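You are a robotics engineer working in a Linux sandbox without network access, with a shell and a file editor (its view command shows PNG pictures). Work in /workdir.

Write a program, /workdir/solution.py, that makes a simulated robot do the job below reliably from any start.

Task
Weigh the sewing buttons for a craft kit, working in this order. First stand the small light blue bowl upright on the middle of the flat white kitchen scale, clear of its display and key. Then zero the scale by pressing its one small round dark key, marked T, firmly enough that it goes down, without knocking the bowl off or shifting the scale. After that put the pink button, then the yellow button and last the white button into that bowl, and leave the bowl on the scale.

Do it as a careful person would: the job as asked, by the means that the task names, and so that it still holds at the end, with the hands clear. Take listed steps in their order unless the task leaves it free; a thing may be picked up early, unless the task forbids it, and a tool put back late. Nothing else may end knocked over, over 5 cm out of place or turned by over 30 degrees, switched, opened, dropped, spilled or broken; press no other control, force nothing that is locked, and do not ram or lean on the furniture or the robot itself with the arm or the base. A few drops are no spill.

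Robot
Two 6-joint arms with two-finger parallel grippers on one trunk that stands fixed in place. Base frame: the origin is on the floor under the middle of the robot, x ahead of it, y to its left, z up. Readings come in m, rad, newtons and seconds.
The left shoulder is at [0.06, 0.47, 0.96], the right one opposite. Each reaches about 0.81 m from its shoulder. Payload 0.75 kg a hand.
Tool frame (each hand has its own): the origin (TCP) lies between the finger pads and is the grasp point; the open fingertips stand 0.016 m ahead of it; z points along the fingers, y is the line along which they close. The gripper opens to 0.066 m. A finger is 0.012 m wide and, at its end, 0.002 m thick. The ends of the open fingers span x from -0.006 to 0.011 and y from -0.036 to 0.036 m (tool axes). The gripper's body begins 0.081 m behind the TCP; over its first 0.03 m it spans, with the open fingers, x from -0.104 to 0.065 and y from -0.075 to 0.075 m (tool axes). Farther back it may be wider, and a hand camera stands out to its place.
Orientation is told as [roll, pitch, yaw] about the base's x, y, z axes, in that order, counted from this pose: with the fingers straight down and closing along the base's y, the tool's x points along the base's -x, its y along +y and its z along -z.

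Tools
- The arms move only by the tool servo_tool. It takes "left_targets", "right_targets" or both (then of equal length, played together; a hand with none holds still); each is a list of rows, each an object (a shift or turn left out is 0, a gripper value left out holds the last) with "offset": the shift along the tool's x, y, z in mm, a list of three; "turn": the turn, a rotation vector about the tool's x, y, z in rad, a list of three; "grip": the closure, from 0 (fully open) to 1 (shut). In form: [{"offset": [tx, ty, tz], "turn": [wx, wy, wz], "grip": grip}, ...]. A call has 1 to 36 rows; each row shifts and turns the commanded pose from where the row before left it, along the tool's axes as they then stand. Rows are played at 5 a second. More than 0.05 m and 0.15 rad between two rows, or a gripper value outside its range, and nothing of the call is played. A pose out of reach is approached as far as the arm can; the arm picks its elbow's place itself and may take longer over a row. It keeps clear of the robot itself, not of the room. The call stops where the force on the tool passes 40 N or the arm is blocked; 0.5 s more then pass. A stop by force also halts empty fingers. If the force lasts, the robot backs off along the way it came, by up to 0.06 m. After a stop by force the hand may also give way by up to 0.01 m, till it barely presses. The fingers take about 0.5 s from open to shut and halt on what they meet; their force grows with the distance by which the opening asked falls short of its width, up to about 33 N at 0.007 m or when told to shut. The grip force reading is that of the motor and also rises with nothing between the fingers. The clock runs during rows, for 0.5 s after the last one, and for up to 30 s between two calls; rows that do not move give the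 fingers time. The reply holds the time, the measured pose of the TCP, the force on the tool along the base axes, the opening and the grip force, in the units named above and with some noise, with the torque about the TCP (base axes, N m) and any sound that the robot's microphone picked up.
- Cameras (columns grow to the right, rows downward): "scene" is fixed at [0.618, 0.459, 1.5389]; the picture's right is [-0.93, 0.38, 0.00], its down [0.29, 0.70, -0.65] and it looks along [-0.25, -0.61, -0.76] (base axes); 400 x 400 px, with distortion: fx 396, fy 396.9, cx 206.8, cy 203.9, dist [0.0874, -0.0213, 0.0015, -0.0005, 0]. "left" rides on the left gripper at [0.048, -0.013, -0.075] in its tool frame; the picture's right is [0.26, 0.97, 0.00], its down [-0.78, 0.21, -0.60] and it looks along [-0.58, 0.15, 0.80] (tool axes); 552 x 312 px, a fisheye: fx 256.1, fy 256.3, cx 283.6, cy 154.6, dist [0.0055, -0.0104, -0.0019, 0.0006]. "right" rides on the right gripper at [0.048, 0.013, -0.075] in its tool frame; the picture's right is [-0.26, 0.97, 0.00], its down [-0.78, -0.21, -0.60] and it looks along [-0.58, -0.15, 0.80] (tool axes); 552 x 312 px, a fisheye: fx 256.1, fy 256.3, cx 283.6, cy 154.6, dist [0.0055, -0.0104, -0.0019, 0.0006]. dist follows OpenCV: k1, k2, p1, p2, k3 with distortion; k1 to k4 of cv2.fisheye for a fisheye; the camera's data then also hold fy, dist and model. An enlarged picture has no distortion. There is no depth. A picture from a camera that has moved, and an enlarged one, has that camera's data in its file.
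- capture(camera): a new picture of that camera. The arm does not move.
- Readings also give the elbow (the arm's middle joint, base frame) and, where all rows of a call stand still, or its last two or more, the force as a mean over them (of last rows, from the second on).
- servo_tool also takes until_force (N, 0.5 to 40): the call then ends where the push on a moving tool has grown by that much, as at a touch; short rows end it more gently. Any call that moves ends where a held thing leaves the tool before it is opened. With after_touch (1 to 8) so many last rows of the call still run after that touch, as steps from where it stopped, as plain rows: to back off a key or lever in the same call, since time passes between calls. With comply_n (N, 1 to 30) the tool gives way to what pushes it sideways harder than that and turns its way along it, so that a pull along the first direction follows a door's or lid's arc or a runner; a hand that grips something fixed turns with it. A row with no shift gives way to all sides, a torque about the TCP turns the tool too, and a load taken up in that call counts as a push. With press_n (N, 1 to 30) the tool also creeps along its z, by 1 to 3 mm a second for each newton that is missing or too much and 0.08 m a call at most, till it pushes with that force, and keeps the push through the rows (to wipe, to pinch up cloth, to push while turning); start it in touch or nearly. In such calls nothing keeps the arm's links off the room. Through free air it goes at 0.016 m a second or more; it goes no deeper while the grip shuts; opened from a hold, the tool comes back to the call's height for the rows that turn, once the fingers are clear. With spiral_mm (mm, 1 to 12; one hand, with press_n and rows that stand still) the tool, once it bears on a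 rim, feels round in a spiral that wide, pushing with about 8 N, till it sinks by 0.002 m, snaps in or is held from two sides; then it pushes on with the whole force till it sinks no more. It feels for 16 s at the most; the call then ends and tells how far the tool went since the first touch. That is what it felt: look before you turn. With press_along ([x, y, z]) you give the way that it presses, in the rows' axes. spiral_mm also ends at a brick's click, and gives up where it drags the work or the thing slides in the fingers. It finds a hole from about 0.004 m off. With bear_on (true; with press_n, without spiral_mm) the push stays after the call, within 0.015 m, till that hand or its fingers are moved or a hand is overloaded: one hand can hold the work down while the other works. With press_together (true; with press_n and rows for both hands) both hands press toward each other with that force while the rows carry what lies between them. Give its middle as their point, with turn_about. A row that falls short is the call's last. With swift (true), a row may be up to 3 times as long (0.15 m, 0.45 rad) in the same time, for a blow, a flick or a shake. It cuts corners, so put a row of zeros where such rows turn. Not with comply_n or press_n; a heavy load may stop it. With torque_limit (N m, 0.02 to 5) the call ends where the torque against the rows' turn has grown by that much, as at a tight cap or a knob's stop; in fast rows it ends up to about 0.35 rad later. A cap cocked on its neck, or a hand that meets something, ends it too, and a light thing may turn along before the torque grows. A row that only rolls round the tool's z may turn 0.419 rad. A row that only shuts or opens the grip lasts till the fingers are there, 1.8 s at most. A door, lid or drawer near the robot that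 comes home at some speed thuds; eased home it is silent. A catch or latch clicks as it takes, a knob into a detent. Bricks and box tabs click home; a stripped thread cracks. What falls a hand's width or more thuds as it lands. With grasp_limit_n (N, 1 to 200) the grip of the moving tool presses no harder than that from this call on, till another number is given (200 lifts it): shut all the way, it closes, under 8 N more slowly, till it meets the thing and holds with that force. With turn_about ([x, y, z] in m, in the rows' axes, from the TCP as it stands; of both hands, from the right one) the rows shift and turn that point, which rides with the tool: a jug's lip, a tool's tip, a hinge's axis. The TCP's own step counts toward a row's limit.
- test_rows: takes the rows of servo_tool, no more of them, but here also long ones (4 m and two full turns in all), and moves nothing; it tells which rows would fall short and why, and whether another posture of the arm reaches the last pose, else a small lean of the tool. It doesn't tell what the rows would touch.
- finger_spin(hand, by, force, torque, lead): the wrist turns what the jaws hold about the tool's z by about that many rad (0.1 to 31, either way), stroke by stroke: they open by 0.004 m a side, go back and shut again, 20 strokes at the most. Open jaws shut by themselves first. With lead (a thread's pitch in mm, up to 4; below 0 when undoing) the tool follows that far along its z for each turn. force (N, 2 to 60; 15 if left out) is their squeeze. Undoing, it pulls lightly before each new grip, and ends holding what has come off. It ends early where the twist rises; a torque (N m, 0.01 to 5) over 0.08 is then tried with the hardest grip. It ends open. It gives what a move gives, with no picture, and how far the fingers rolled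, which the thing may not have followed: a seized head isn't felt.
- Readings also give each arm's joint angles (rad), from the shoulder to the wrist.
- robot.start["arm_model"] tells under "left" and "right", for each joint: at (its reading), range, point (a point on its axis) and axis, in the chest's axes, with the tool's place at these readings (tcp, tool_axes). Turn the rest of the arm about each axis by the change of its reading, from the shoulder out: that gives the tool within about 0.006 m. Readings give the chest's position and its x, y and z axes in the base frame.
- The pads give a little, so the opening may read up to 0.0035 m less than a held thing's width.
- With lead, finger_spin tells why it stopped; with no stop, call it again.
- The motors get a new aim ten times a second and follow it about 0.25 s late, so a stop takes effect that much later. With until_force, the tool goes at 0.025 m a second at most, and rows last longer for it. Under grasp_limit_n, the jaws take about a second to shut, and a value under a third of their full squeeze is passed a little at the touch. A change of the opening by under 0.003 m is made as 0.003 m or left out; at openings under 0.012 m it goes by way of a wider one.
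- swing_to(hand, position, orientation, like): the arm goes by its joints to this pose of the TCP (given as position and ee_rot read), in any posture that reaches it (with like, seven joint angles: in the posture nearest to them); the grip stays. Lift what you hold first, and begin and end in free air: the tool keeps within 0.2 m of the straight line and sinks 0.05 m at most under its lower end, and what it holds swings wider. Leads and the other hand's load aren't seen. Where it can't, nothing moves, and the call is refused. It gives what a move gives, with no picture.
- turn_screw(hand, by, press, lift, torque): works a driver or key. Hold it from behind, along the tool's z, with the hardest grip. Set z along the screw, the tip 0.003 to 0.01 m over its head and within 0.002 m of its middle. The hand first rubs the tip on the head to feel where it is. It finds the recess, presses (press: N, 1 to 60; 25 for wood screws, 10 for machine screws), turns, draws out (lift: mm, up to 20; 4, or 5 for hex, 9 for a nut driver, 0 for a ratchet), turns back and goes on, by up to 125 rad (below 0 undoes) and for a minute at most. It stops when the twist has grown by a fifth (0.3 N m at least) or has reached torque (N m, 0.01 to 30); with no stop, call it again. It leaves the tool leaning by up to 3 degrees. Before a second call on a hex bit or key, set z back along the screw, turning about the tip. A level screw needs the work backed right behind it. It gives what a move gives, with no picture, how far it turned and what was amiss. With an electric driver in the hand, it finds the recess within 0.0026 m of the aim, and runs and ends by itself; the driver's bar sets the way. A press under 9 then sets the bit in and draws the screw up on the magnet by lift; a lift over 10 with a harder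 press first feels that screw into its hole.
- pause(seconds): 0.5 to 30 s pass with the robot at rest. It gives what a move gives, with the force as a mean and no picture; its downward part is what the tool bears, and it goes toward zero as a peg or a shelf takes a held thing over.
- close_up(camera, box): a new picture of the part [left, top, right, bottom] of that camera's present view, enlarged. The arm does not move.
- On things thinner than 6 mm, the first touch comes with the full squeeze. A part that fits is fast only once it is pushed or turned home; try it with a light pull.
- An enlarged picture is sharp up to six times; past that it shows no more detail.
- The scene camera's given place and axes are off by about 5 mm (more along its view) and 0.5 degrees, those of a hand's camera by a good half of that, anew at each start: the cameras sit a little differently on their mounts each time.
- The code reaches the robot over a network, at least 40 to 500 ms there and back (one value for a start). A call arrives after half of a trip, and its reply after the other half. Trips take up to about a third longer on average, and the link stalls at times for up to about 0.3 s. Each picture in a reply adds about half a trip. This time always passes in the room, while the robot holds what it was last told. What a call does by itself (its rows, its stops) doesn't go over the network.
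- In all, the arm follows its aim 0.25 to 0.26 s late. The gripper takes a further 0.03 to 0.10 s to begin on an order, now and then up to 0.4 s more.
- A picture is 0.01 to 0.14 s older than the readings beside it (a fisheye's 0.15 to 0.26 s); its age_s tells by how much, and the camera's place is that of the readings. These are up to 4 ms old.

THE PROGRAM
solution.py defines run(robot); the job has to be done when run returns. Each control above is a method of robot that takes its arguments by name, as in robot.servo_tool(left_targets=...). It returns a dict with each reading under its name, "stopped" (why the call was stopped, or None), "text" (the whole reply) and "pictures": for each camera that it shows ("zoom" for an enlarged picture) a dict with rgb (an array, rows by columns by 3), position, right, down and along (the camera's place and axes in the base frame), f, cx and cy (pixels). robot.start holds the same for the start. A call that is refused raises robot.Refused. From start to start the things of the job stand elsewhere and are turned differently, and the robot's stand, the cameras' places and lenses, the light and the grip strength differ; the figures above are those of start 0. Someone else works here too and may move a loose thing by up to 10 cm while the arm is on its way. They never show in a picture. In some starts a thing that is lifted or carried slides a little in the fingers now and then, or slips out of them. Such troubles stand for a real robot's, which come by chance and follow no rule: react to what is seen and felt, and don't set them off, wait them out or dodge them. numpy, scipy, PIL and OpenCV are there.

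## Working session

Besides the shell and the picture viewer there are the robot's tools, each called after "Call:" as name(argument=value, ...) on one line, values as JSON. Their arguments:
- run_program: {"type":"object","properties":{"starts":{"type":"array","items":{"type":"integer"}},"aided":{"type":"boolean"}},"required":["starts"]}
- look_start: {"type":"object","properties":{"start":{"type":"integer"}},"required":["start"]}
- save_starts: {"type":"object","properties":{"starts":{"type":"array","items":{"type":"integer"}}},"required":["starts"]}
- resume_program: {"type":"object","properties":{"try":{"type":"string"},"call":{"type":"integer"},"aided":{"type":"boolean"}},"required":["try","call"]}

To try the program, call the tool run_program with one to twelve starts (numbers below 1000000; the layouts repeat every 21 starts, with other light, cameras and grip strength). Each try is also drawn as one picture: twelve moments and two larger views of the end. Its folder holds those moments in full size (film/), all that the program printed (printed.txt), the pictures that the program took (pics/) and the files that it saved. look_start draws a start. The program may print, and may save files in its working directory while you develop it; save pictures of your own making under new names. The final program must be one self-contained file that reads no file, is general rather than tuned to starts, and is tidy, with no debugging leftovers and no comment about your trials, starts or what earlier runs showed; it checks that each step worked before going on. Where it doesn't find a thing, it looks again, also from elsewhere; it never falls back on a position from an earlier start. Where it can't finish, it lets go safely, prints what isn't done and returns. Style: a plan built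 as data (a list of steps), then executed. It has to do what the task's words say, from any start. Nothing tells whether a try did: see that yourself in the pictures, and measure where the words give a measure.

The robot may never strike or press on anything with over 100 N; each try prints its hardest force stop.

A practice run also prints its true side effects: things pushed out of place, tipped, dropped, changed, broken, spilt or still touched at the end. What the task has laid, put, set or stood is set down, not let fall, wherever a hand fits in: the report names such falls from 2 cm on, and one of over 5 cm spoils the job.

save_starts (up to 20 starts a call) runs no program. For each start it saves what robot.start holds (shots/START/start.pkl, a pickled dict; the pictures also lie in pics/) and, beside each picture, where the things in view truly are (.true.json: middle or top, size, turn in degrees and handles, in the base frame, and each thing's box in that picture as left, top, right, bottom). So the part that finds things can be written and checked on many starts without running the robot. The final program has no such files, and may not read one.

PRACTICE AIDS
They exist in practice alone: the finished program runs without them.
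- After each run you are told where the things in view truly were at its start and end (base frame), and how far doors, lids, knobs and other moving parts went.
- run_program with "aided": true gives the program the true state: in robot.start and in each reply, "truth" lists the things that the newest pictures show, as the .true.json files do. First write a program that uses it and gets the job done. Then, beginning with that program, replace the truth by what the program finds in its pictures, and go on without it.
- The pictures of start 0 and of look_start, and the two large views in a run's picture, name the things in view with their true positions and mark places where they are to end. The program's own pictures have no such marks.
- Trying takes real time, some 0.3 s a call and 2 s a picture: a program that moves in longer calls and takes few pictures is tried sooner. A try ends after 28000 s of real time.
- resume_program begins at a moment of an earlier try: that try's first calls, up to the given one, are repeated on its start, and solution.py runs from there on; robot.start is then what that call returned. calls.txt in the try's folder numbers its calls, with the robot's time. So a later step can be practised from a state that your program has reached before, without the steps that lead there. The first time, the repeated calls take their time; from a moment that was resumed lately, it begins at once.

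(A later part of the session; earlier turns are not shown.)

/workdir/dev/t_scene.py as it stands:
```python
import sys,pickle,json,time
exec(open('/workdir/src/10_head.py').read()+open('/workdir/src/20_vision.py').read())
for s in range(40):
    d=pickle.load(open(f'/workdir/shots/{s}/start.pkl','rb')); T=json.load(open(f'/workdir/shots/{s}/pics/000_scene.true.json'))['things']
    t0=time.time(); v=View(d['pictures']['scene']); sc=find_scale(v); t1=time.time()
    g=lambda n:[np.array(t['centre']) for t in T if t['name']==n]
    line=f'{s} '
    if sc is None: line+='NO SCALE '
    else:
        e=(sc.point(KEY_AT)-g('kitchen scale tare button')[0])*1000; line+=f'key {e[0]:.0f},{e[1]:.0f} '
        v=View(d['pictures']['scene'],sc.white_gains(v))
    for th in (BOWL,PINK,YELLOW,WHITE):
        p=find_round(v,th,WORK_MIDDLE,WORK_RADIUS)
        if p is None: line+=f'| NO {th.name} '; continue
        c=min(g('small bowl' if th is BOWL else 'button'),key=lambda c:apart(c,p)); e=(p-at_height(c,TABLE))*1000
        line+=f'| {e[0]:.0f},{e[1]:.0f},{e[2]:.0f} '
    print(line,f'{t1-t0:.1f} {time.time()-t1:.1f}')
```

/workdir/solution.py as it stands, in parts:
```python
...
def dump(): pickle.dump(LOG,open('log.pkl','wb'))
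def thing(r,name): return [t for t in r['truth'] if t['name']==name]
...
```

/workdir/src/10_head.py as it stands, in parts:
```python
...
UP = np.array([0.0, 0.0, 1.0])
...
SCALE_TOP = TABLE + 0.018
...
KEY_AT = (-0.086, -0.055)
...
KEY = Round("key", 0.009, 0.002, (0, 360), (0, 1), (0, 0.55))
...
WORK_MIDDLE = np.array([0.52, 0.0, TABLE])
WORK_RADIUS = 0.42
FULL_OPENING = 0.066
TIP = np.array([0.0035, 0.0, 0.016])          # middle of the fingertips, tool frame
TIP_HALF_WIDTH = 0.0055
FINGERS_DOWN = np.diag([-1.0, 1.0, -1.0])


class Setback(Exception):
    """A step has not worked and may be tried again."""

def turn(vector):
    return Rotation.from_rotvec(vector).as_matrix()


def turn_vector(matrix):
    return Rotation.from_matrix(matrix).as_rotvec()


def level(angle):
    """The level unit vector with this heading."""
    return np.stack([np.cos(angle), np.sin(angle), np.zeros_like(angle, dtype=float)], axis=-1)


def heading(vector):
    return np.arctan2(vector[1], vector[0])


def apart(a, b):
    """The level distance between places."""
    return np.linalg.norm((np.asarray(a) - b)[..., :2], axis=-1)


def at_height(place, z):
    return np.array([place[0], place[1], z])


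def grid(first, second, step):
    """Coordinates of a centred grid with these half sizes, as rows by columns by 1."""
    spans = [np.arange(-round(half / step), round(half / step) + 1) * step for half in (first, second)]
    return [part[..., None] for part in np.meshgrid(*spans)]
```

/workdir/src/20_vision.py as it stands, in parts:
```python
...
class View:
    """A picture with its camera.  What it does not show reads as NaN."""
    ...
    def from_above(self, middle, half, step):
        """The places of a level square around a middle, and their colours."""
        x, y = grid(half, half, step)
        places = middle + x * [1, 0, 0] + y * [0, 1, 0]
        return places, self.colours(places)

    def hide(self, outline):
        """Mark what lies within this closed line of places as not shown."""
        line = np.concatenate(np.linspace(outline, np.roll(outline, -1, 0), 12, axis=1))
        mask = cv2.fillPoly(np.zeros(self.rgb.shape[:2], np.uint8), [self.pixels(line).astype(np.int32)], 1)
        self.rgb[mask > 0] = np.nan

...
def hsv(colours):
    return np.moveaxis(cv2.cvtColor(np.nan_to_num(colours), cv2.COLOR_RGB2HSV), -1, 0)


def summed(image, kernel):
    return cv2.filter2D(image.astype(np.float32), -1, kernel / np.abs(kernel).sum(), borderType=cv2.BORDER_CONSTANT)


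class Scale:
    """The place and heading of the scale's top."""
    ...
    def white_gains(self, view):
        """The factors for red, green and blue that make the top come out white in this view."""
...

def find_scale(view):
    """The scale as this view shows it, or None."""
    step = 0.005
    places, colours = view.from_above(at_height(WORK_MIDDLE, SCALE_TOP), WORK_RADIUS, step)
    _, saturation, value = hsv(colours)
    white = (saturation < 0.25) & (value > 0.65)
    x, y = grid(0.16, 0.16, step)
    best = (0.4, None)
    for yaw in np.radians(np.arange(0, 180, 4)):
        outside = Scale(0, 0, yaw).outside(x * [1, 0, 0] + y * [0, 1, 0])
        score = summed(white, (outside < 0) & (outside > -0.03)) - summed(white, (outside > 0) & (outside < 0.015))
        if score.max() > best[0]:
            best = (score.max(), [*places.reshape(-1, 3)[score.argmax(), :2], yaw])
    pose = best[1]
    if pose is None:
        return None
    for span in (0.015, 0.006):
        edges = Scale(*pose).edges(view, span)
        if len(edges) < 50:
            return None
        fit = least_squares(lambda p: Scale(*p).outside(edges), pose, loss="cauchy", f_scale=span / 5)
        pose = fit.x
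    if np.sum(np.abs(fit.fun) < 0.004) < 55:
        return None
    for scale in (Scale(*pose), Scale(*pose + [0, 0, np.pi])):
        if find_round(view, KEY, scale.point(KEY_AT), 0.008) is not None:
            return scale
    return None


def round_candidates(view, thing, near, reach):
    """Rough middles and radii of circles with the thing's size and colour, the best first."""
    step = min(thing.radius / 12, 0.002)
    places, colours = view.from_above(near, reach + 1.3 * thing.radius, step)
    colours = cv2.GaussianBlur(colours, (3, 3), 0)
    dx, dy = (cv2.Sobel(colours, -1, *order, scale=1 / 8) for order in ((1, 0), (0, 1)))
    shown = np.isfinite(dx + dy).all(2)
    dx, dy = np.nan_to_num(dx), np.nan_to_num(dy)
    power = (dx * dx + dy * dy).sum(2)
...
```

```bash
cd /workdir/src; python3 - <<'E'
s=open('20_vision.py').read()
a=s.index('def find_scale(view):'); b=s.index('def round_candidates')
s=s[:a]+'''def rough_scale(view):
    """The white oblong of the scale's size in this view, either way round, or None."""
    step = 0.005
    places, colours = view.from_above(at_height(WORK_MIDDLE, SCALE_TOP), WORK_RADIUS, step)
    _, saturation, value = hsv(colours)
    white = (saturation < 0.25) & (value > 0.65)
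    x, y = grid(0.16, 0.16, step)
    best, found = 0.4, None
    for yaw in np.radians(np.arange(0, 180, 4)):
        outside = Scale(0, 0, yaw).outside(x * [1, 0, 0] + y * [0, 1, 0])
        score = summed(white, (outside < 0) & (outside > -0.03)) - summed(white, (outside > 0) & (outside < 0.015))
        if score.max() > best:
            best, found = score.max(), Scale(*places.reshape(-1, 3)[score.argmax(), :2], yaw)
    return found


def find_scale(view):
    """The scale as this view shows it, with its key at the right corner, or None."""
    rough = rough_scale(view)
    if rough is None:
        return None
    pose = [*rough.middle[:2], rough.yaw]
    for span in (0.015, 0.006):
        edges = Scale(*pose).edges(view, span)
        if len(edges) < 60:
            return None
        fit = least_squares(lambda p: Scale(*p).outside(edges), pose, loss="cauchy", f_scale=span / 5)
        pose = fit.x
    if np.sum(np.abs(fit.fun) < 0.003) < 60:
        return None
    circles = np.array([0.6, 1.7])[:, None, None] * KEY.radius * level(np.linspace(0, 2 * np.pi, 16))
    for scale in (Scale(*pose), Scale(*pose + [0, 0, np.pi])):
        key, around = hsv(view.colours(scale.point(KEY_AT) + circles))[2]
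        if 0 < key.mean() < 0.85 * np.percentile(around, 20):
            return scale
    return None


'''+s[b:]
open('20_vision.py','w').write(s)
E
cat > 30_hand.py <<'E'
# ---------------------------------------------------------------- moving

def attitude(yaw, lean=0.0, toward=None):
    """Tool axes with the camera facing yaw and the fingers leaning out of the vertical toward a heading."""
    toward = yaw if toward is None else toward
    return turn(lean * level(toward - np.pi / 2)) @ turn(yaw * UP) @ FINGERS_DOWN


def between(start, end, stride, swing):
    """Even poses from after start up to end, at most stride and swing apart."""
    rotation = turn_vector(start[1].T @ end[1])
    count = int(max(np.linalg.norm(end[0] - start[0]) / stride, np.linalg.norm(rotation) / swing)) + 1
    return [(start[0] + part * (end[0] - start[0]), start[1] @ turn(part * rotation))
            for part in np.arange(1, count + 1) / count]


class Chain:
    """An arm's kinematics, from the robot's own model of it."""

    def __init__(self, start, side):
        model = start["arm_model"][side]
        chest, chest_axes = np.array(start["chest position"]), np.array(start["chest axes"])
        self.moving = np.linalg.norm(model["axis"], axis=1) > 0.5
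        self.angles = np.array(model["at"])[self.moving]
        self.points = chest + np.array(model["point"])[self.moving] @ chest_axes
        self.axes = np.array(model["axis"])[self.moving] @ chest_axes
        self.tcp = chest + np.array(model["tcp"]) @ chest_axes
        self.tool = Rotation.from_matrix((np.array(model["tool_axes"]) @ chest_axes).T).as_matrix()
        self.shoulder, elbow, _, wrist, _ = self.points[1:]
        self.stretch = np.linalg.norm(elbow - self.shoulder) + np.linalg.norm(wrist - elbow)
        self.wrist = self.tool.T @ (wrist - self.tcp)

    def forward(self, angles):
        """The tool's pose at these joint angles, and the Jacobian."""
        rotation, offset, points, axes = np.eye(3), np.zeros(3), [], []
        for point, axis, change in zip(self.points, self.axes, angles - self.angles):
            points.append(rotation @ point + offset)
            axes.append(rotation @ axis)
            rotation = rotation @ turn(axis * change)
            offset = points[-1] - rotation @ point
        place = rotation @ self.tcp + offset
        return (place, rotation @ self.tool), np.hstack([np.cross(axes, place - points), axes]).T

    def inverse(self, pose, angles):
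        """The joint angles for a pose, near the given ones."""
        for _ in range(20):
            (place, axes), jacobian = self.forward(angles)
            error = np.append(pose[0] - place, turn_vector(pose[1] @ axes.T))
            if np.abs(error).max() < 2e-5:
                break
            change = jacobian.T @ np.linalg.solve(jacobian @ jacobian.T + 1e-4 * np.eye(6), error)
            angles = angles + np.clip(change, -0.2, 0.2)
        return angles


class Hand:
    """One arm.  Its poses are (fingertip place, tool axes), corrected by what its camera has shown."""

    # Friction makes each joint trail its command; these are first guesses (rad) for either way of turning.
    LAG_BACK = np.array([-0.003, -0.030, -0.005, -0.006, -0.009, -0.005])
    LAG_FORTH = np.array([0.003, 0.007, 0.008, 0.006, 0.002, 0.005])
    SIGHT = np.array([-0.38, 0.0, 0.925])       # what lies this way from the fingertips shows between them
    TRAVEL_HEIGHT = SCALE_TOP + 0.09

    def __init__(self, robot, side):
        self.robot, self.side = robot, side
        self.sign = 1 if side == "left" else -1
        self.chain = Chain(robot.start, side)
        self.reading = robot.start
        self.command = self.read_pose()
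        self.lag_back, self.lag_forth = self.LAG_BACK.copy(), self.LAG_FORTH.copy()
        self.twist = np.eye(3)          # true tool axes within the read ones
        self.shift = np.zeros(3)        # true TCP less the read one
        self.mount = np.zeros(3)        # true camera place less the told one, tool frame
        self.gains = np.ones(3)
        self.parked = False

    def read(self, name):
        return np.array(self.reading[f"{self.side}_{name}"])

    def read_pose(self):
        return self.read("position"), Rotation.from_euler("xyz", self.read("ee_rot")).as_matrix() @ FINGERS_DOWN

    def pose(self):
        place, axes = self.read_pose()
        return place + self.shift + axes @ self.twist @ TIP, axes @ self.twist

    def as_read(self, pose):
        return pose[0] - pose[1] @ TIP - self.shift, pose[1] @ self.twist.T

    def outward(self, place):
        """The heading from the shoulder to a place."""
        return heading(place - self.chain.shoulder)

    def reaches(self, pose):
        place, axes = self.as_read(pose)
        return np.linalg.norm(place + axes @ self.chain.wrist - self.chain.shoulder) < 0.985 * self.chain.stretch

    def least_lean(self, poses_at, start=0.0):
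        """The least lean of the fingers, from start on, at which all of poses_at(lean) are in reach."""
        for lean in np.arange(start, np.radians(60), np.radians(1)):
            if all(self.reaches(pose) for pose in poses_at(lean)):
                return lean
        raise Setback(f"out of the {self.side} hand's reach")

    def joints(self):
        """The joint angles, and how far the command is ahead of them."""
        angles = self.chain.inverse(self.read_pose(), self.read("joint angles")[self.chain.moving])
        return angles, self.chain.inverse(self.command, angles) - angles

    def send(self, commands, opening=None, **options):
        """Play commanded TCP poses, then rest so that readings and pictures are steady."""
        grip = {} if opening is None else {"grip": float(np.clip(1 - opening / FULL_OPENING, 0, 1))}
        rows = []
        for command in commands:
            for place, axes in between(self.command, command, 0.045, 0.14):
                rows.append({"offset": (1000 * self.command[1].T @ (place - self.command[0])).tolist(),
                             "turn": turn_vector(self.command[1].T @ axes).tolist(), **grip})
                self.command = place, axes
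        rows += [{"offset": [0, 0, 0], **grip}] * 2
        self.parked = False
        for part in np.array_split(rows, len(rows) // 36 + 1):
            try:
                self.reading = self.robot.servo_tool(**{f"{self.side}_targets": list(part)}, **options)
                trouble = self.reading["stopped"]
            except self.robot.Refused as refusal:
                trouble = refusal
            if trouble:
                self.command = self.read_pose()
                raise Setback(f"the {self.side} arm was stopped: {trouble}")

    def move(self, *poses, opening=None, stride=0.025):
        """Go straight through the poses, leading each joint by its lag, and learn that lag anew."""
        angles, lag = self.joints()
        last, commands = self.read_pose(), []
        for pose in map(self.as_read, poses):
            for part in between(last, pose, stride, 0.11):
                angles, before = self.chain.inverse(part, angles), angles
                lag = np.clip(lag + 8 * (angles - before), self.lag_back, self.lag_forth)
                commands.append(self.chain.forward(angles + lag)[0])
            last = pose
        self.send(commands, opening)
        seen = np.clip(self.joints()[1], 2 * self.LAG_BACK - 0.02, 2 * self.LAG_FORTH + 0.02)
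        self.lag_back, self.lag_forth = (np.where((lag <= self.lag_back) | (seen < self.lag_back), seen, self.lag_back),
                                         np.where((lag >= self.lag_forth) | (seen > self.lag_forth), seen, self.lag_forth))

    def drawn_back(self, pose):
        """The pose drawn back along the fingers to a height at which they clear everything."""
        tip, axes = pose
        return tip + axes[:, 2] * max(self.TRAVEL_HEIGHT - tip[2], 0) / axes[2, 2], axes

    def travel(self, pose, opening=None):
        """Go to a pose, over the top of everything unless it is close by."""
        here = self.pose()
        if apart(here[0], pose[0]) < 0.02 and np.linalg.norm(turn_vector(here[1].T @ pose[1])) < 0.3:
            self.move(pose, opening=opening)
            return
        if here[0][2] < self.TRAVEL_HEIGHT - 0.01:
            self.move(self.drawn_back(here))
        self.move(self.drawn_back(pose), pose, opening=opening)

    def park(self):
        if not self.parked:
            self.travel((self.chain.shoulder + [0.3, 0.05 * self.sign, 0.02], attitude(0.17 * self.sign)))
            self.parked = True

    def grip(self, opening, **options):
        """Set the opening, and return the one that came of it."""
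        self.send([self.command], opening, **options)
        return float(self.read("width"))

    def push(self):
        """How hard the hand is pushed upward, friction included."""
        return float(self.read("mean force")[2])

    def lower(self, floor, force, step=0.0015):
        """Go on down in short steps until the push has grown by force (True) or the tips are at floor (False)."""
        least = self.push()
        for _ in range(int((self.pose()[0][2] - floor + 0.02) / step)):
            if self.pose()[0][2] < floor + step / 2:
                break
            self.send([(self.command[0] - step * UP, self.command[1])])
            least = min(least, self.push())
            if self.push() - least > force:
                return True
        return False

    def sighting(self, place, beyond):
        """A pose that has a place in sight between the fingers, this far beyond their tips."""
        def poses_at(lean):
            axes = attitude(self.outward(place), lean)
            return [(place - beyond * axes @ self.SIGHT, axes)]
        return poses_at(self.least_lean(poses_at))[0]

    def shoot(self):
        return self.robot.capture(camera=self.side)["pictures"][self.side], self.read_pose(), float(self.read("width"))

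    def view(self, shot, with_fingers=False):
        """A shot of this hand's camera as a view from where that camera truly was."""
        picture, (place, axes), opening = shot
        view = View(picture, self.gains)
        view.origin, view.axes = self.camera(view.origin, view.axes, place, axes)
        for side in () if with_fingers else (1, -1):
            outline = (FINGER_SHADOW + [0, opening / 2, 0]) * [1, side, 1]
            view.hide(place + self.shift + outline @ (axes @ self.twist).T)
        return view

    def camera(self, told_origin, told_axes, place, axes):
        """The camera's true place and axes, from the told ones and the tool's read pose."""
        true_axes = axes @ self.twist
        return (place + self.shift + true_axes @ (axes.T @ (told_origin - place) + self.mount),
                true_axes @ axes.T @ told_axes)

    def look(self):
        return self.view(self.shoot())


E
cat >> 10_head.py <<'E'
E
python3 - <<'E'
s=open('/workdir/src/10_head.py').read()
s=s.replace('''FINGERS_DOWN = np.diag([-1.0, 1.0, -1.0])
''','''FINGERS_DOWN = np.diag([-1.0, 1.0, -1.0])
# What a finger hides from the hand's camera, with a margin: tool frame, y from the finger's inner face.
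FINGER_SHADOW = np.array([(0.011, -0.002, 0.018), (-0.005, -0.002, 0.018), (-0.026, 0.0, -0.04), (-0.04, 0.0, -0.085),
                          (-0.04, 0.06, -0.085), (0.02, 0.06, -0.06), (0.021, 0.045, -0.028)])
''')
open('/workdir/src/10_head.py','w').write(s)
E
cat > 40_match.py <<'E'
# ---------------------------------------------------------------- matching a hand's camera

def fit_to_scale(hand, shots, scale, first_guess=None):
    """Set the hand's twist and shift so that its shots show the scale's outline where the scale is."""
    told = [View(shot[0]) for shot in shots]

    def misfit(values):
        hand.twist, hand.shift = turn(values[:3]), values[3:]
        parts = [values[:3] / 0.07, values[3:] / 0.02]
        for shot, view, rays in zip(shots, told, edge_rays):
            origin, axes = hand.camera(view.origin, view.axes, *shot[1])
            rays = rays @ axes.T
            parts.append(scale.outside(origin + rays * (SCALE_TOP - origin[2]) / rays[:, 2:]) / 0.001)
        return np.concatenate(parts)

    guess = first_guess or scale
    for span in (0.025, 0.012, 0.005, 0.004):
        edge_rays = [(guess.edges(view, span) - view.origin) @ view.axes for view in map(hand.view, shots)]
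        start = np.append(turn_vector(hand.twist), hand.shift)
        fit = least_squares(misfit, start, loss="cauchy", f_scale=span / 0.005, x_scale=[0.05] * 3 + [0.01] * 3)
        agreeing = np.sum(np.abs(misfit(fit.x)[6:]) < 2)
        guess = scale
    if agreeing < 40 * len(shots) or np.linalg.norm(hand.shift) > 0.06 or np.linalg.norm(fit.x[:3]) > 0.25:
        hand.twist, hand.shift = np.eye(3), np.zeros(3)
        raise Setback(f"the {hand.side} camera does not show the scale as expected")


def fit_to_fingertips(hand, shot):
    """Set where the camera sits on the hand, from a shot of the dark fingertips before the white scale."""
    _, (place, axes), opening = shot
    view = hand.view(shot, with_fingers=True)
    tcp, axes = place + hand.shift, axes @ hand.twist
    camera = axes.T @ (view.origin - tcp)
    x, y = grid(0.014, 0.014, 0.0002)
    rays = []
    for side in (1, -1):
        window = TIP + [TIP_HALF_WIDTH, side * opening / 2, 0] + x * [1, 0, 0] + y * [0, 1, 0]
        value = hsv(view.colours(tcp + window @ axes.T))[2]
        count, labels, stats, _ = cv2.connectedComponentsWithStats((value < 0.6 * value.max()).astype(np.uint8))
        if count < 2 or not 0.08 < stats[1:, cv2.CC_STAT_AREA].max() / value.size < 0.7:
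            raise Setback(f"the {hand.side} fingertips do not show against the scale")
        finger = window[labels == 1 + stats[1:, cv2.CC_STAT_AREA].argmax()]
        rays.append(finger[np.argmax(finger @ [1, -0.6 * side, 0])] - camera)
    corners = np.array(rays) * opening / (rays[0][1] - rays[1][1])
    change = TIP + [TIP_HALF_WIDTH, 0, 0] - corners.mean(0) - camera
    if np.linalg.norm(hand.mount + change) > 0.015:
        raise Setback(f"the {hand.side} fingertips are not where they should show")
    hand.mount = hand.mount + change


E
cat > 50_job.py <<'E'
class Job:
    def __init__(self, robot):
        self.robot = robot
        self.hands = {side: Hand(robot, side) for side in ("left", "right")}

def run(robot):
    job = Job(robot)
    scale = find_scale(View(robot.start["pictures"]["scene"]))
    for hand in job.hands.values():
        hand.park()
    T = robot.start['truth']
    for hand in job.hands.values():
        hand.travel(hand.sighting(scale.middle, 0.28), opening=FULL_OPENING)
        shots = [hand.shoot()]
        view = hand.view(shots[0])
        hand.gains = scale.white_gains(view)
        fit_to_scale(hand, shots, scale, rough_scale(view))
        note('one', hand.side, np.degrees(turn_vector(hand.twist)), hand.shift*1000)
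        hand.travel(hand.sighting(scale.middle, 0.12), opening=0.04)
        shots.append(hand.shoot())
        fit_to_fingertips(hand, shots[1])
        fit_to_scale(hand, shots, scale)
        note('two', hand.side, np.degrees(turn_vector(hand.twist)), hand.shift*1000, hand.mount*1000)
        keep(hand.side, shots, scale.middle, scale.yaw, hand.twist, hand.shift, hand.mount)
        for t in T:
            if t['name'] not in (('button',) if hand.sign > 0 else ('small bowl', 'kitchen scale tare button')): continue
            p = np.array(t['centre']); p[2] += 0.02*(t['name']=='small bowl')
            hand.travel(hand.sighting(p, 0.1), opening=FULL_OPENING); keep('far', hand.side, t, hand.shoot())
            hand.travel(hand.sighting(p, 0.035), opening=FULL_OPENING); keep('near', hand.side, t, hand.shoot())
        hand.park()
E
cat > ../dev/devwrap.py <<'E'


import pickle, traceback
LOG=[]; KEEP=[]; NOTES=[]
def note(*a):
    NOTES.append(' '.join(str(np.round(x,1)) if isinstance(x,(np.ndarray,float)) else str(x) for x in a))
def keep(*a): KEEP.append(a)
class Proxy:
    def __init__(s,robot): s.r=robot; s.start=robot.start; s.Refused=robot.Refused; LOG.append(('start',{},robot.start))
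    def __getattr__(s,n):
        f=getattr(s.r,n)
        def g(**k):
            r=f(**k); LOG.append((n,k,r)); return r
        return g
_move=Hand.move
def _logged_move(self,*poses,**k):
    _move(self,*poses,**k); p,R=self.pose(); g=poses[-1]
    note(f'  [{len(LOG)-1}] mv',self.side[0],g[0]*1000,'err',(p-g[0])*1000,np.degrees(turn_vector(R@g[1].T)),'F',self.push(),'w',float(self.read('width'))*1000)
Hand.move=_logged_move
_lower=Hand.lower
def _logged_lower(self,*a,**k):
    n=len(LOG); f=self.push(); r=_lower(self,*a,**k)
    note(f'  [{len(LOG)-1}] lower',r,'tip',self.pose()[0]*1000,'F',f,' '.join(f"{x[2][self.side+'_mean force'][2]:.1f}@{x[2][self.side+'_position'][2]*1000:.1f}" for x in LOG[n:])); return r
Hand.lower=_logged_lower
_grip=Hand.grip
def _logged_grip(self,*a,**k):
    r=_grip(self,*a,**k); note(f'  [{len(LOG)-1}] grip',a[0]*1000.,'->',r*1000,'gf',float(self.read('gripper_force')),'F',self.push()); return r
Hand.grip=_logged_grip
_find=find_round
def find_round(view,thing,near,reach,*a,**k):
    r=_find(view,thing,near,reach,*a,**k); note(f'  [{len(LOG)-1}] find',thing.name,'near',near*1000,reach*1000,'->',None if r is None else (r-near)*1000)
    keep('find',len(LOG)-1,view.origin,view.axes,thing.name,near,reach,r); return r
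_run=run
def run(robot):
    try: _run(Proxy(robot))
    except Exception: traceback.print_exc(); NOTES.append(traceback.format_exc())
    pickle.dump((LOG,KEEP),open('log.pkl','wb')); open('notes.txt','w').write('\n'.join(NOTES)+'\n')
E
cat > ../dev/build.sh <<'E'
#!/bin/bash
cd /workdir; cat src/[1-9]*.py > dev/core.py
if [ "$1" = final ]; then cp dev/core.py solution.py; else cat dev/core.py dev/devwrap.py > solution.py; fi
python3 -m py_compile solution.py && wc -l dev/core.py
E
chmod +x ../dev/build.sh; ../dev/build.sh; python3 ../dev/t_scene.py | cut -d'|' -f1 | tr '\n' ';'
```

```text
582 dev/core.py
0 key -2,4 ;1 key 8,5 ;2 key 12,-0 ;3 key 8,5 ;4 key -2,-8 ;5 key -2,-7 ;6 key -1,5 ;7 key -2,0 ;8 key -8,8 ;9 key -3,5 ;10 key 6,11 ;11 key 5,8 ;12 key -2,-3 ;13 key 5,-13 ;14 key 0,1 ;15 key 10,3 ;16 key -5,3 ;17 key -6,0 ;18 key 19,-3 ;19 key -10,0 ;20 key -6,11 ;21 key 0,-2 ;22 key -1,5 ;23 key -7,9 ;24 key 1,7 ;25 key 5,-3 ;26 key -15,7 ;27 key -2,-7 ;28 key 8,-4 ;29 key -15,9 ;30 key 20,-7 ;31 key 5,8 ;32 key 4,-6 ;33 NO SCALE ;34 key 8,7 ;35 key 2,4 ;36 key -2,12 ;37 key 0,3 ;38 key -6,-12 ;39 key -2,15 ;
```

Call:
run_program(starts=[0,1,12], aided=true)

```text
start 0: the program ran to its end; ended at 52 s after 28 calls; force stops 0; side effects: none; picture: runs/007_start0/film.png
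truly, at the start (base frame, m): small bowl middle [0.646, -0.189, 0.783], turned -65.0 degrees; kitchen scale pan top [0.529, -0.037, 0.778], turned -45.0 degrees; kitchen scale tare button middle [0.494, -0.149, 0.779], slid to -0.0 (shut 0.0, open 0.002); button middle [0.436, 0.123, 0.762], turned 42.0 degrees; button middle [0.386, 0.139, 0.762], turned 178.0 degrees; button middle [0.446, 0.04, 0.762], turned -135.0 degrees; kitchen scale middle [0.516, -0.049, 0.769], turned -45.0 degrees; light green florist tape middle [0.53, 0.248, 0.766], turned -45.0 degrees
truly, at the end (base frame, m): small bowl middle [0.646, -0.189, 0.783], turned -65.0 degrees; kitchen scale pan top [0.529, -0.037, 0.778], turned -45.0 degrees; kitchen scale tare button middle [0.494, -0.149, 0.779], slid to -0.0 (shut 0.0, open 0.002); button middle [0.436, 0.123, 0.762], turned 42.0 degrees; button middle [0.386, 0.139, 0.762], turned 178.0 degrees; button middle [0.402, 0.088, 0.762], turned -134.0 degrees; kitchen scale middle [0.516, -0.049, 0.769], turned -45.0 degrees; crepe petal middle [0.737, -0.024, 0.761], its own corners [[0.745, -0.051, 0.762], [0.759, -0.013, 0.762], [0.725, -0.003, 0.762], [0.715, -0.042, 0.762]], 100% lying open; crepe petal middle [0.718, 0.049, 0.761], its own corners [[0.709, 0.022, 0.762], [0.742, 0.046, 0.762], [0.72, 0.073, 0.762], [0.69, 0.046, 0.761]], 100% lying open; crepe leaf middle [0.689, 0.124, 0.762], its own corners [[0.669, 0.084, 0.763], [0.721, 0.137, 0.764], [0.7, 0.156, 0.763], [0.651, 0.101, 0.763]], 100% lying open; crepe leaf middle [0.654, 0.159, 0.762], its own corners [[0.63, 0.121, 0.763], [0.686, 0.17, 0.764], [0.667, 0.191, 0.763], [0.614, 0.14, 0.763]], 100% lying open; crepe petal middle [0.803, -0.056, 0.762],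 its own corners [[0.803, -0.084, 0.762], [0.827, -0.052, 0.761], [0.798, -0.033, 0.761], [0.777, -0.067, 0.762]], 100% lying open; light green florist tape middle [0.53, 0.248, 0.766], turned -45.0 degrees; florist wire middle [0.641, 0.222, 0.761]; florist wire middle [0.626, 0.236, 0.761]; crepe petal middle [0.838, -0.106, 0.761], its own corners [[0.828, -0.133, 0.762], [0.862, -0.111, 0.762], [0.842, -0.082, 0.762], [0.809, -0.107, 0.761]], 100% lying open
truly, parts that move: kitchen scale tare button slides from 0 (shut) to 2 (open) mm: -0 at the start, -0 to -0 on the way, -0 at the end
Traceback (most recent call last):
  File "solution.py", line 617, in run
    try: _run(Proxy(robot))
         ~~~~^^^^^^^^^^^^^^
  File "solution.py", line 573, in run
    fit_to_fingertips(hand, shots[1])
    ~~~~~~~~~~~~~~~~~^^^^^^^^^^^^^^^^
  File "solution.py", line 549, in fit_to_fingertips
    raise Setback(f"the {hand.side} fingertips are not where they should show")
<run_path>.Setback: the right fingertips are not where they should show

start 1: the program ran to its end; ended at 50 s after 29 calls; force stops 0; side effects: none; picture: runs/007_start1/film.png
truly, at the start (base frame, m): small bowl middle [0.615, -0.138, 0.783], turned -93.0 degrees; kitchen scale pan top [0.529, 0.034, 0.778], turned -45.0 degrees; kitchen scale tare button middle [0.494, -0.078, 0.779], slid to -0.0 (shut 0.0, open 0.002); button middle [0.407, 0.21, 0.762], turned -47.0 degrees; button middle [0.382, 0.119, 0.762], turned 20.0 degrees; button middle [0.344, 0.059, 0.762], turned 177.0 degrees; kitchen scale middle [0.516, 0.021, 0.769], turned -45.0 degrees; light green florist tape middle [0.53, 0.318, 0.766], turned -45.0 degrees
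truly, at the end (base frame, m): small bowl middle [0.615, -0.138, 0.783], turned -93.0 degrees; kitchen scale pan top [0.529, 0.034, 0.778], turned -45.0 degrees; kitchen scale tare button middle [0.494, -0.078, 0.779], slid to -0.0 (shut 0.0, open 0.002); button middle [0.407, 0.21, 0.762], turned -47.0 degrees; button middle [0.382, 0.119, 0.762], turned 20.0 degrees; button middle [0.344, 0.059, 0.762], turned 177.0 degrees; kitchen scale middle [0.516, 0.021, 0.769], turned -45.0 degrees; crepe petal middle [0.737, 0.047, 0.761], its own corners [[0.745, 0.02, 0.762], [0.759, 0.058, 0.762], [0.725, 0.068, 0.762], [0.715, 0.029, 0.762]], 100% lying open; crepe petal middle [0.718, 0.12, 0.761], its own corners [[0.709, 0.093, 0.762], [0.742, 0.117, 0.762], [0.72, 0.144, 0.762], [0.69, 0.117, 0.761]], 100% lying open; crepe leaf middle [0.689, 0.195, 0.762], its own corners [[0.669, 0.155, 0.763], [0.721, 0.208, 0.764], [0.7, 0.227, 0.763], [0.651, 0.172, 0.763]], 100% lying open; crepe leaf middle [0.654, 0.23, 0.762], its own corners [[0.63, 0.192, 0.763], [0.686, 0.24, 0.764], [0.667, 0.261, 0.763], [0.614, 0.211, 0.763]], 100% lying open; light green florist tape middle [0.53, 0.318, 0.766], turned -45.0 degrees; crepe petal middle [0.803, 0.014, 0.762], its own corners [[0.803, -0.014, 0.762], [0.827, 0.019, 0.761], [0.798, 0.038, 0.761], [0.777, 0.004, 0.762]], 100% lying open; gift note middle [0.622, 0.41, 0.761], its own corners [[0.61, 0.359, 0.76], [0.673, 0.423, 0.76], [0.634, 0.462, 0.76], [0.571, 0.398, 0.76]], 100% lying open; crepe petal middle [0.838, -0.036, 0.761], its own corners [[0.828, -0.062, 0.762], [0.862, -0.041, 0.762], [0.842, -0.011, 0.762], [0.809, -0.036, 0.761]], 100% lying open; florist wire middle [0.641, 0.292, 0.761]
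truly, parts that move: kitchen scale tare button slides from 0 (shut) to 2 (open) mm: -0 at the start, -0 to -0 on the way, -0 at the end
Traceback (most recent call last):
  File "solution.py", line 617, in run
    try: _run(Proxy(robot))
         ~~~~^^^^^^^^^^^^^^
  File "solution.py", line 573, in run
    fit_to_fingertips(hand, shots[1])
    ~~~~~~~~~~~~~~~~~^^^^^^^^^^^^^^^^
  File "solution.py", line 549, in fit_to_fingertips
    raise Setback(f"the {hand.side} fingertips are not where they should show")
<run_path>.Setback: the right fingertips are not where they should show

start 12: the program ran to its end; ended at 78 s after 40 calls; force stops 0; side effects: none; picture: runs/007_start12/film.png
truly, at the start (base frame, m): small bowl middle [0.484, -0.177, 0.783], turned -58.0 degrees; kitchen scale pan top [0.448, 0.0, 0.778], turned -90.0 degrees; kitchen scale tare button middle [0.344, -0.055, 0.779], slid to -0.0 (shut 0.0, open 0.002); button middle [0.52, 0.194, 0.762], turned -67.0 degrees; button middle [0.413, 0.185, 0.762], turned 78.0 degrees; button middle [0.369, 0.214, 0.762], turned 97.0 degrees; kitchen scale middle [0.43, 0.0, 0.769], turned -90.0 degrees; crepe petal middle [0.604, -0.138, 0.761], its own corners [[0.591, -0.163, 0.762], [0.627, -0.146, 0.762], [0.61, -0.114, 0.762], [0.576, -0.135, 0.762]], 100% lying open; crepe petal middle [0.628, -0.208, 0.762], its own corners [[0.608, -0.228, 0.762], [0.648, -0.222, 0.761], [0.641, -0.188, 0.761], [0.602, -0.197, 0.762]], 100% lying open; crepe petal middle [0.642, -0.073, 0.761], its own corners [[0.617, -0.086, 0.762], [0.657, -0.092, 0.762], [0.661, -0.057, 0.762], [0.62, -0.055, 0.761]], 100% lying open; crepe petal middle [0.617, -0.268, 0.761], its own corners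 [[0.591, -0.279, 0.762], [0.631, -0.289, 0.762], [0.637, -0.253, 0.762], [0.596, -0.248, 0.761]], 100% lying open; light green florist tape middle [0.65, 0.2, 0.766], turned -90.0 degrees; crepe leaf middle [0.675, 0.05, 0.762], its own corners [[0.631, 0.04, 0.763], [0.705, 0.034, 0.764], [0.706, 0.063, 0.763], [0.633, 0.065, 0.763]], 100% lying open; crepe leaf middle [0.675, 0.0, 0.762], its own corners [[0.632, -0.014, 0.763], [0.706, -0.013, 0.764], [0.705, 0.015, 0.763], [0.632, 0.011, 0.763]], 100% lying open
truly, at the end (base frame, m): small bowl middle [0.484, -0.177, 0.783], turned -58.0 degrees; kitchen scale pan top [0.448, 0.0, 0.778], turned -90.0 degrees; kitchen scale tare button middle [0.344, -0.055, 0.779], slid to -0.0 (shut 0.0, open 0.002); button middle [0.482, 0.128, 0.762], turned -64.0 degrees; button middle [0.413, 0.185, 0.762], turned 78.0 degrees; button middle [0.369, 0.214, 0.762], turned 97.0 degrees; crepe petal middle [0.617, -0.268, 0.761], its own corners [[0.591, -0.279, 0.762], [0.631, -0.289, 0.762], [0.637, -0.253, 0.762], [0.596, -0.248, 0.761]], 100% lying open
truly, parts that move: kitchen scale tare button slides from 0 (shut) to 2 (open) mm: -0 at the start, -0 to -0 on the way, -0 at the end
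```

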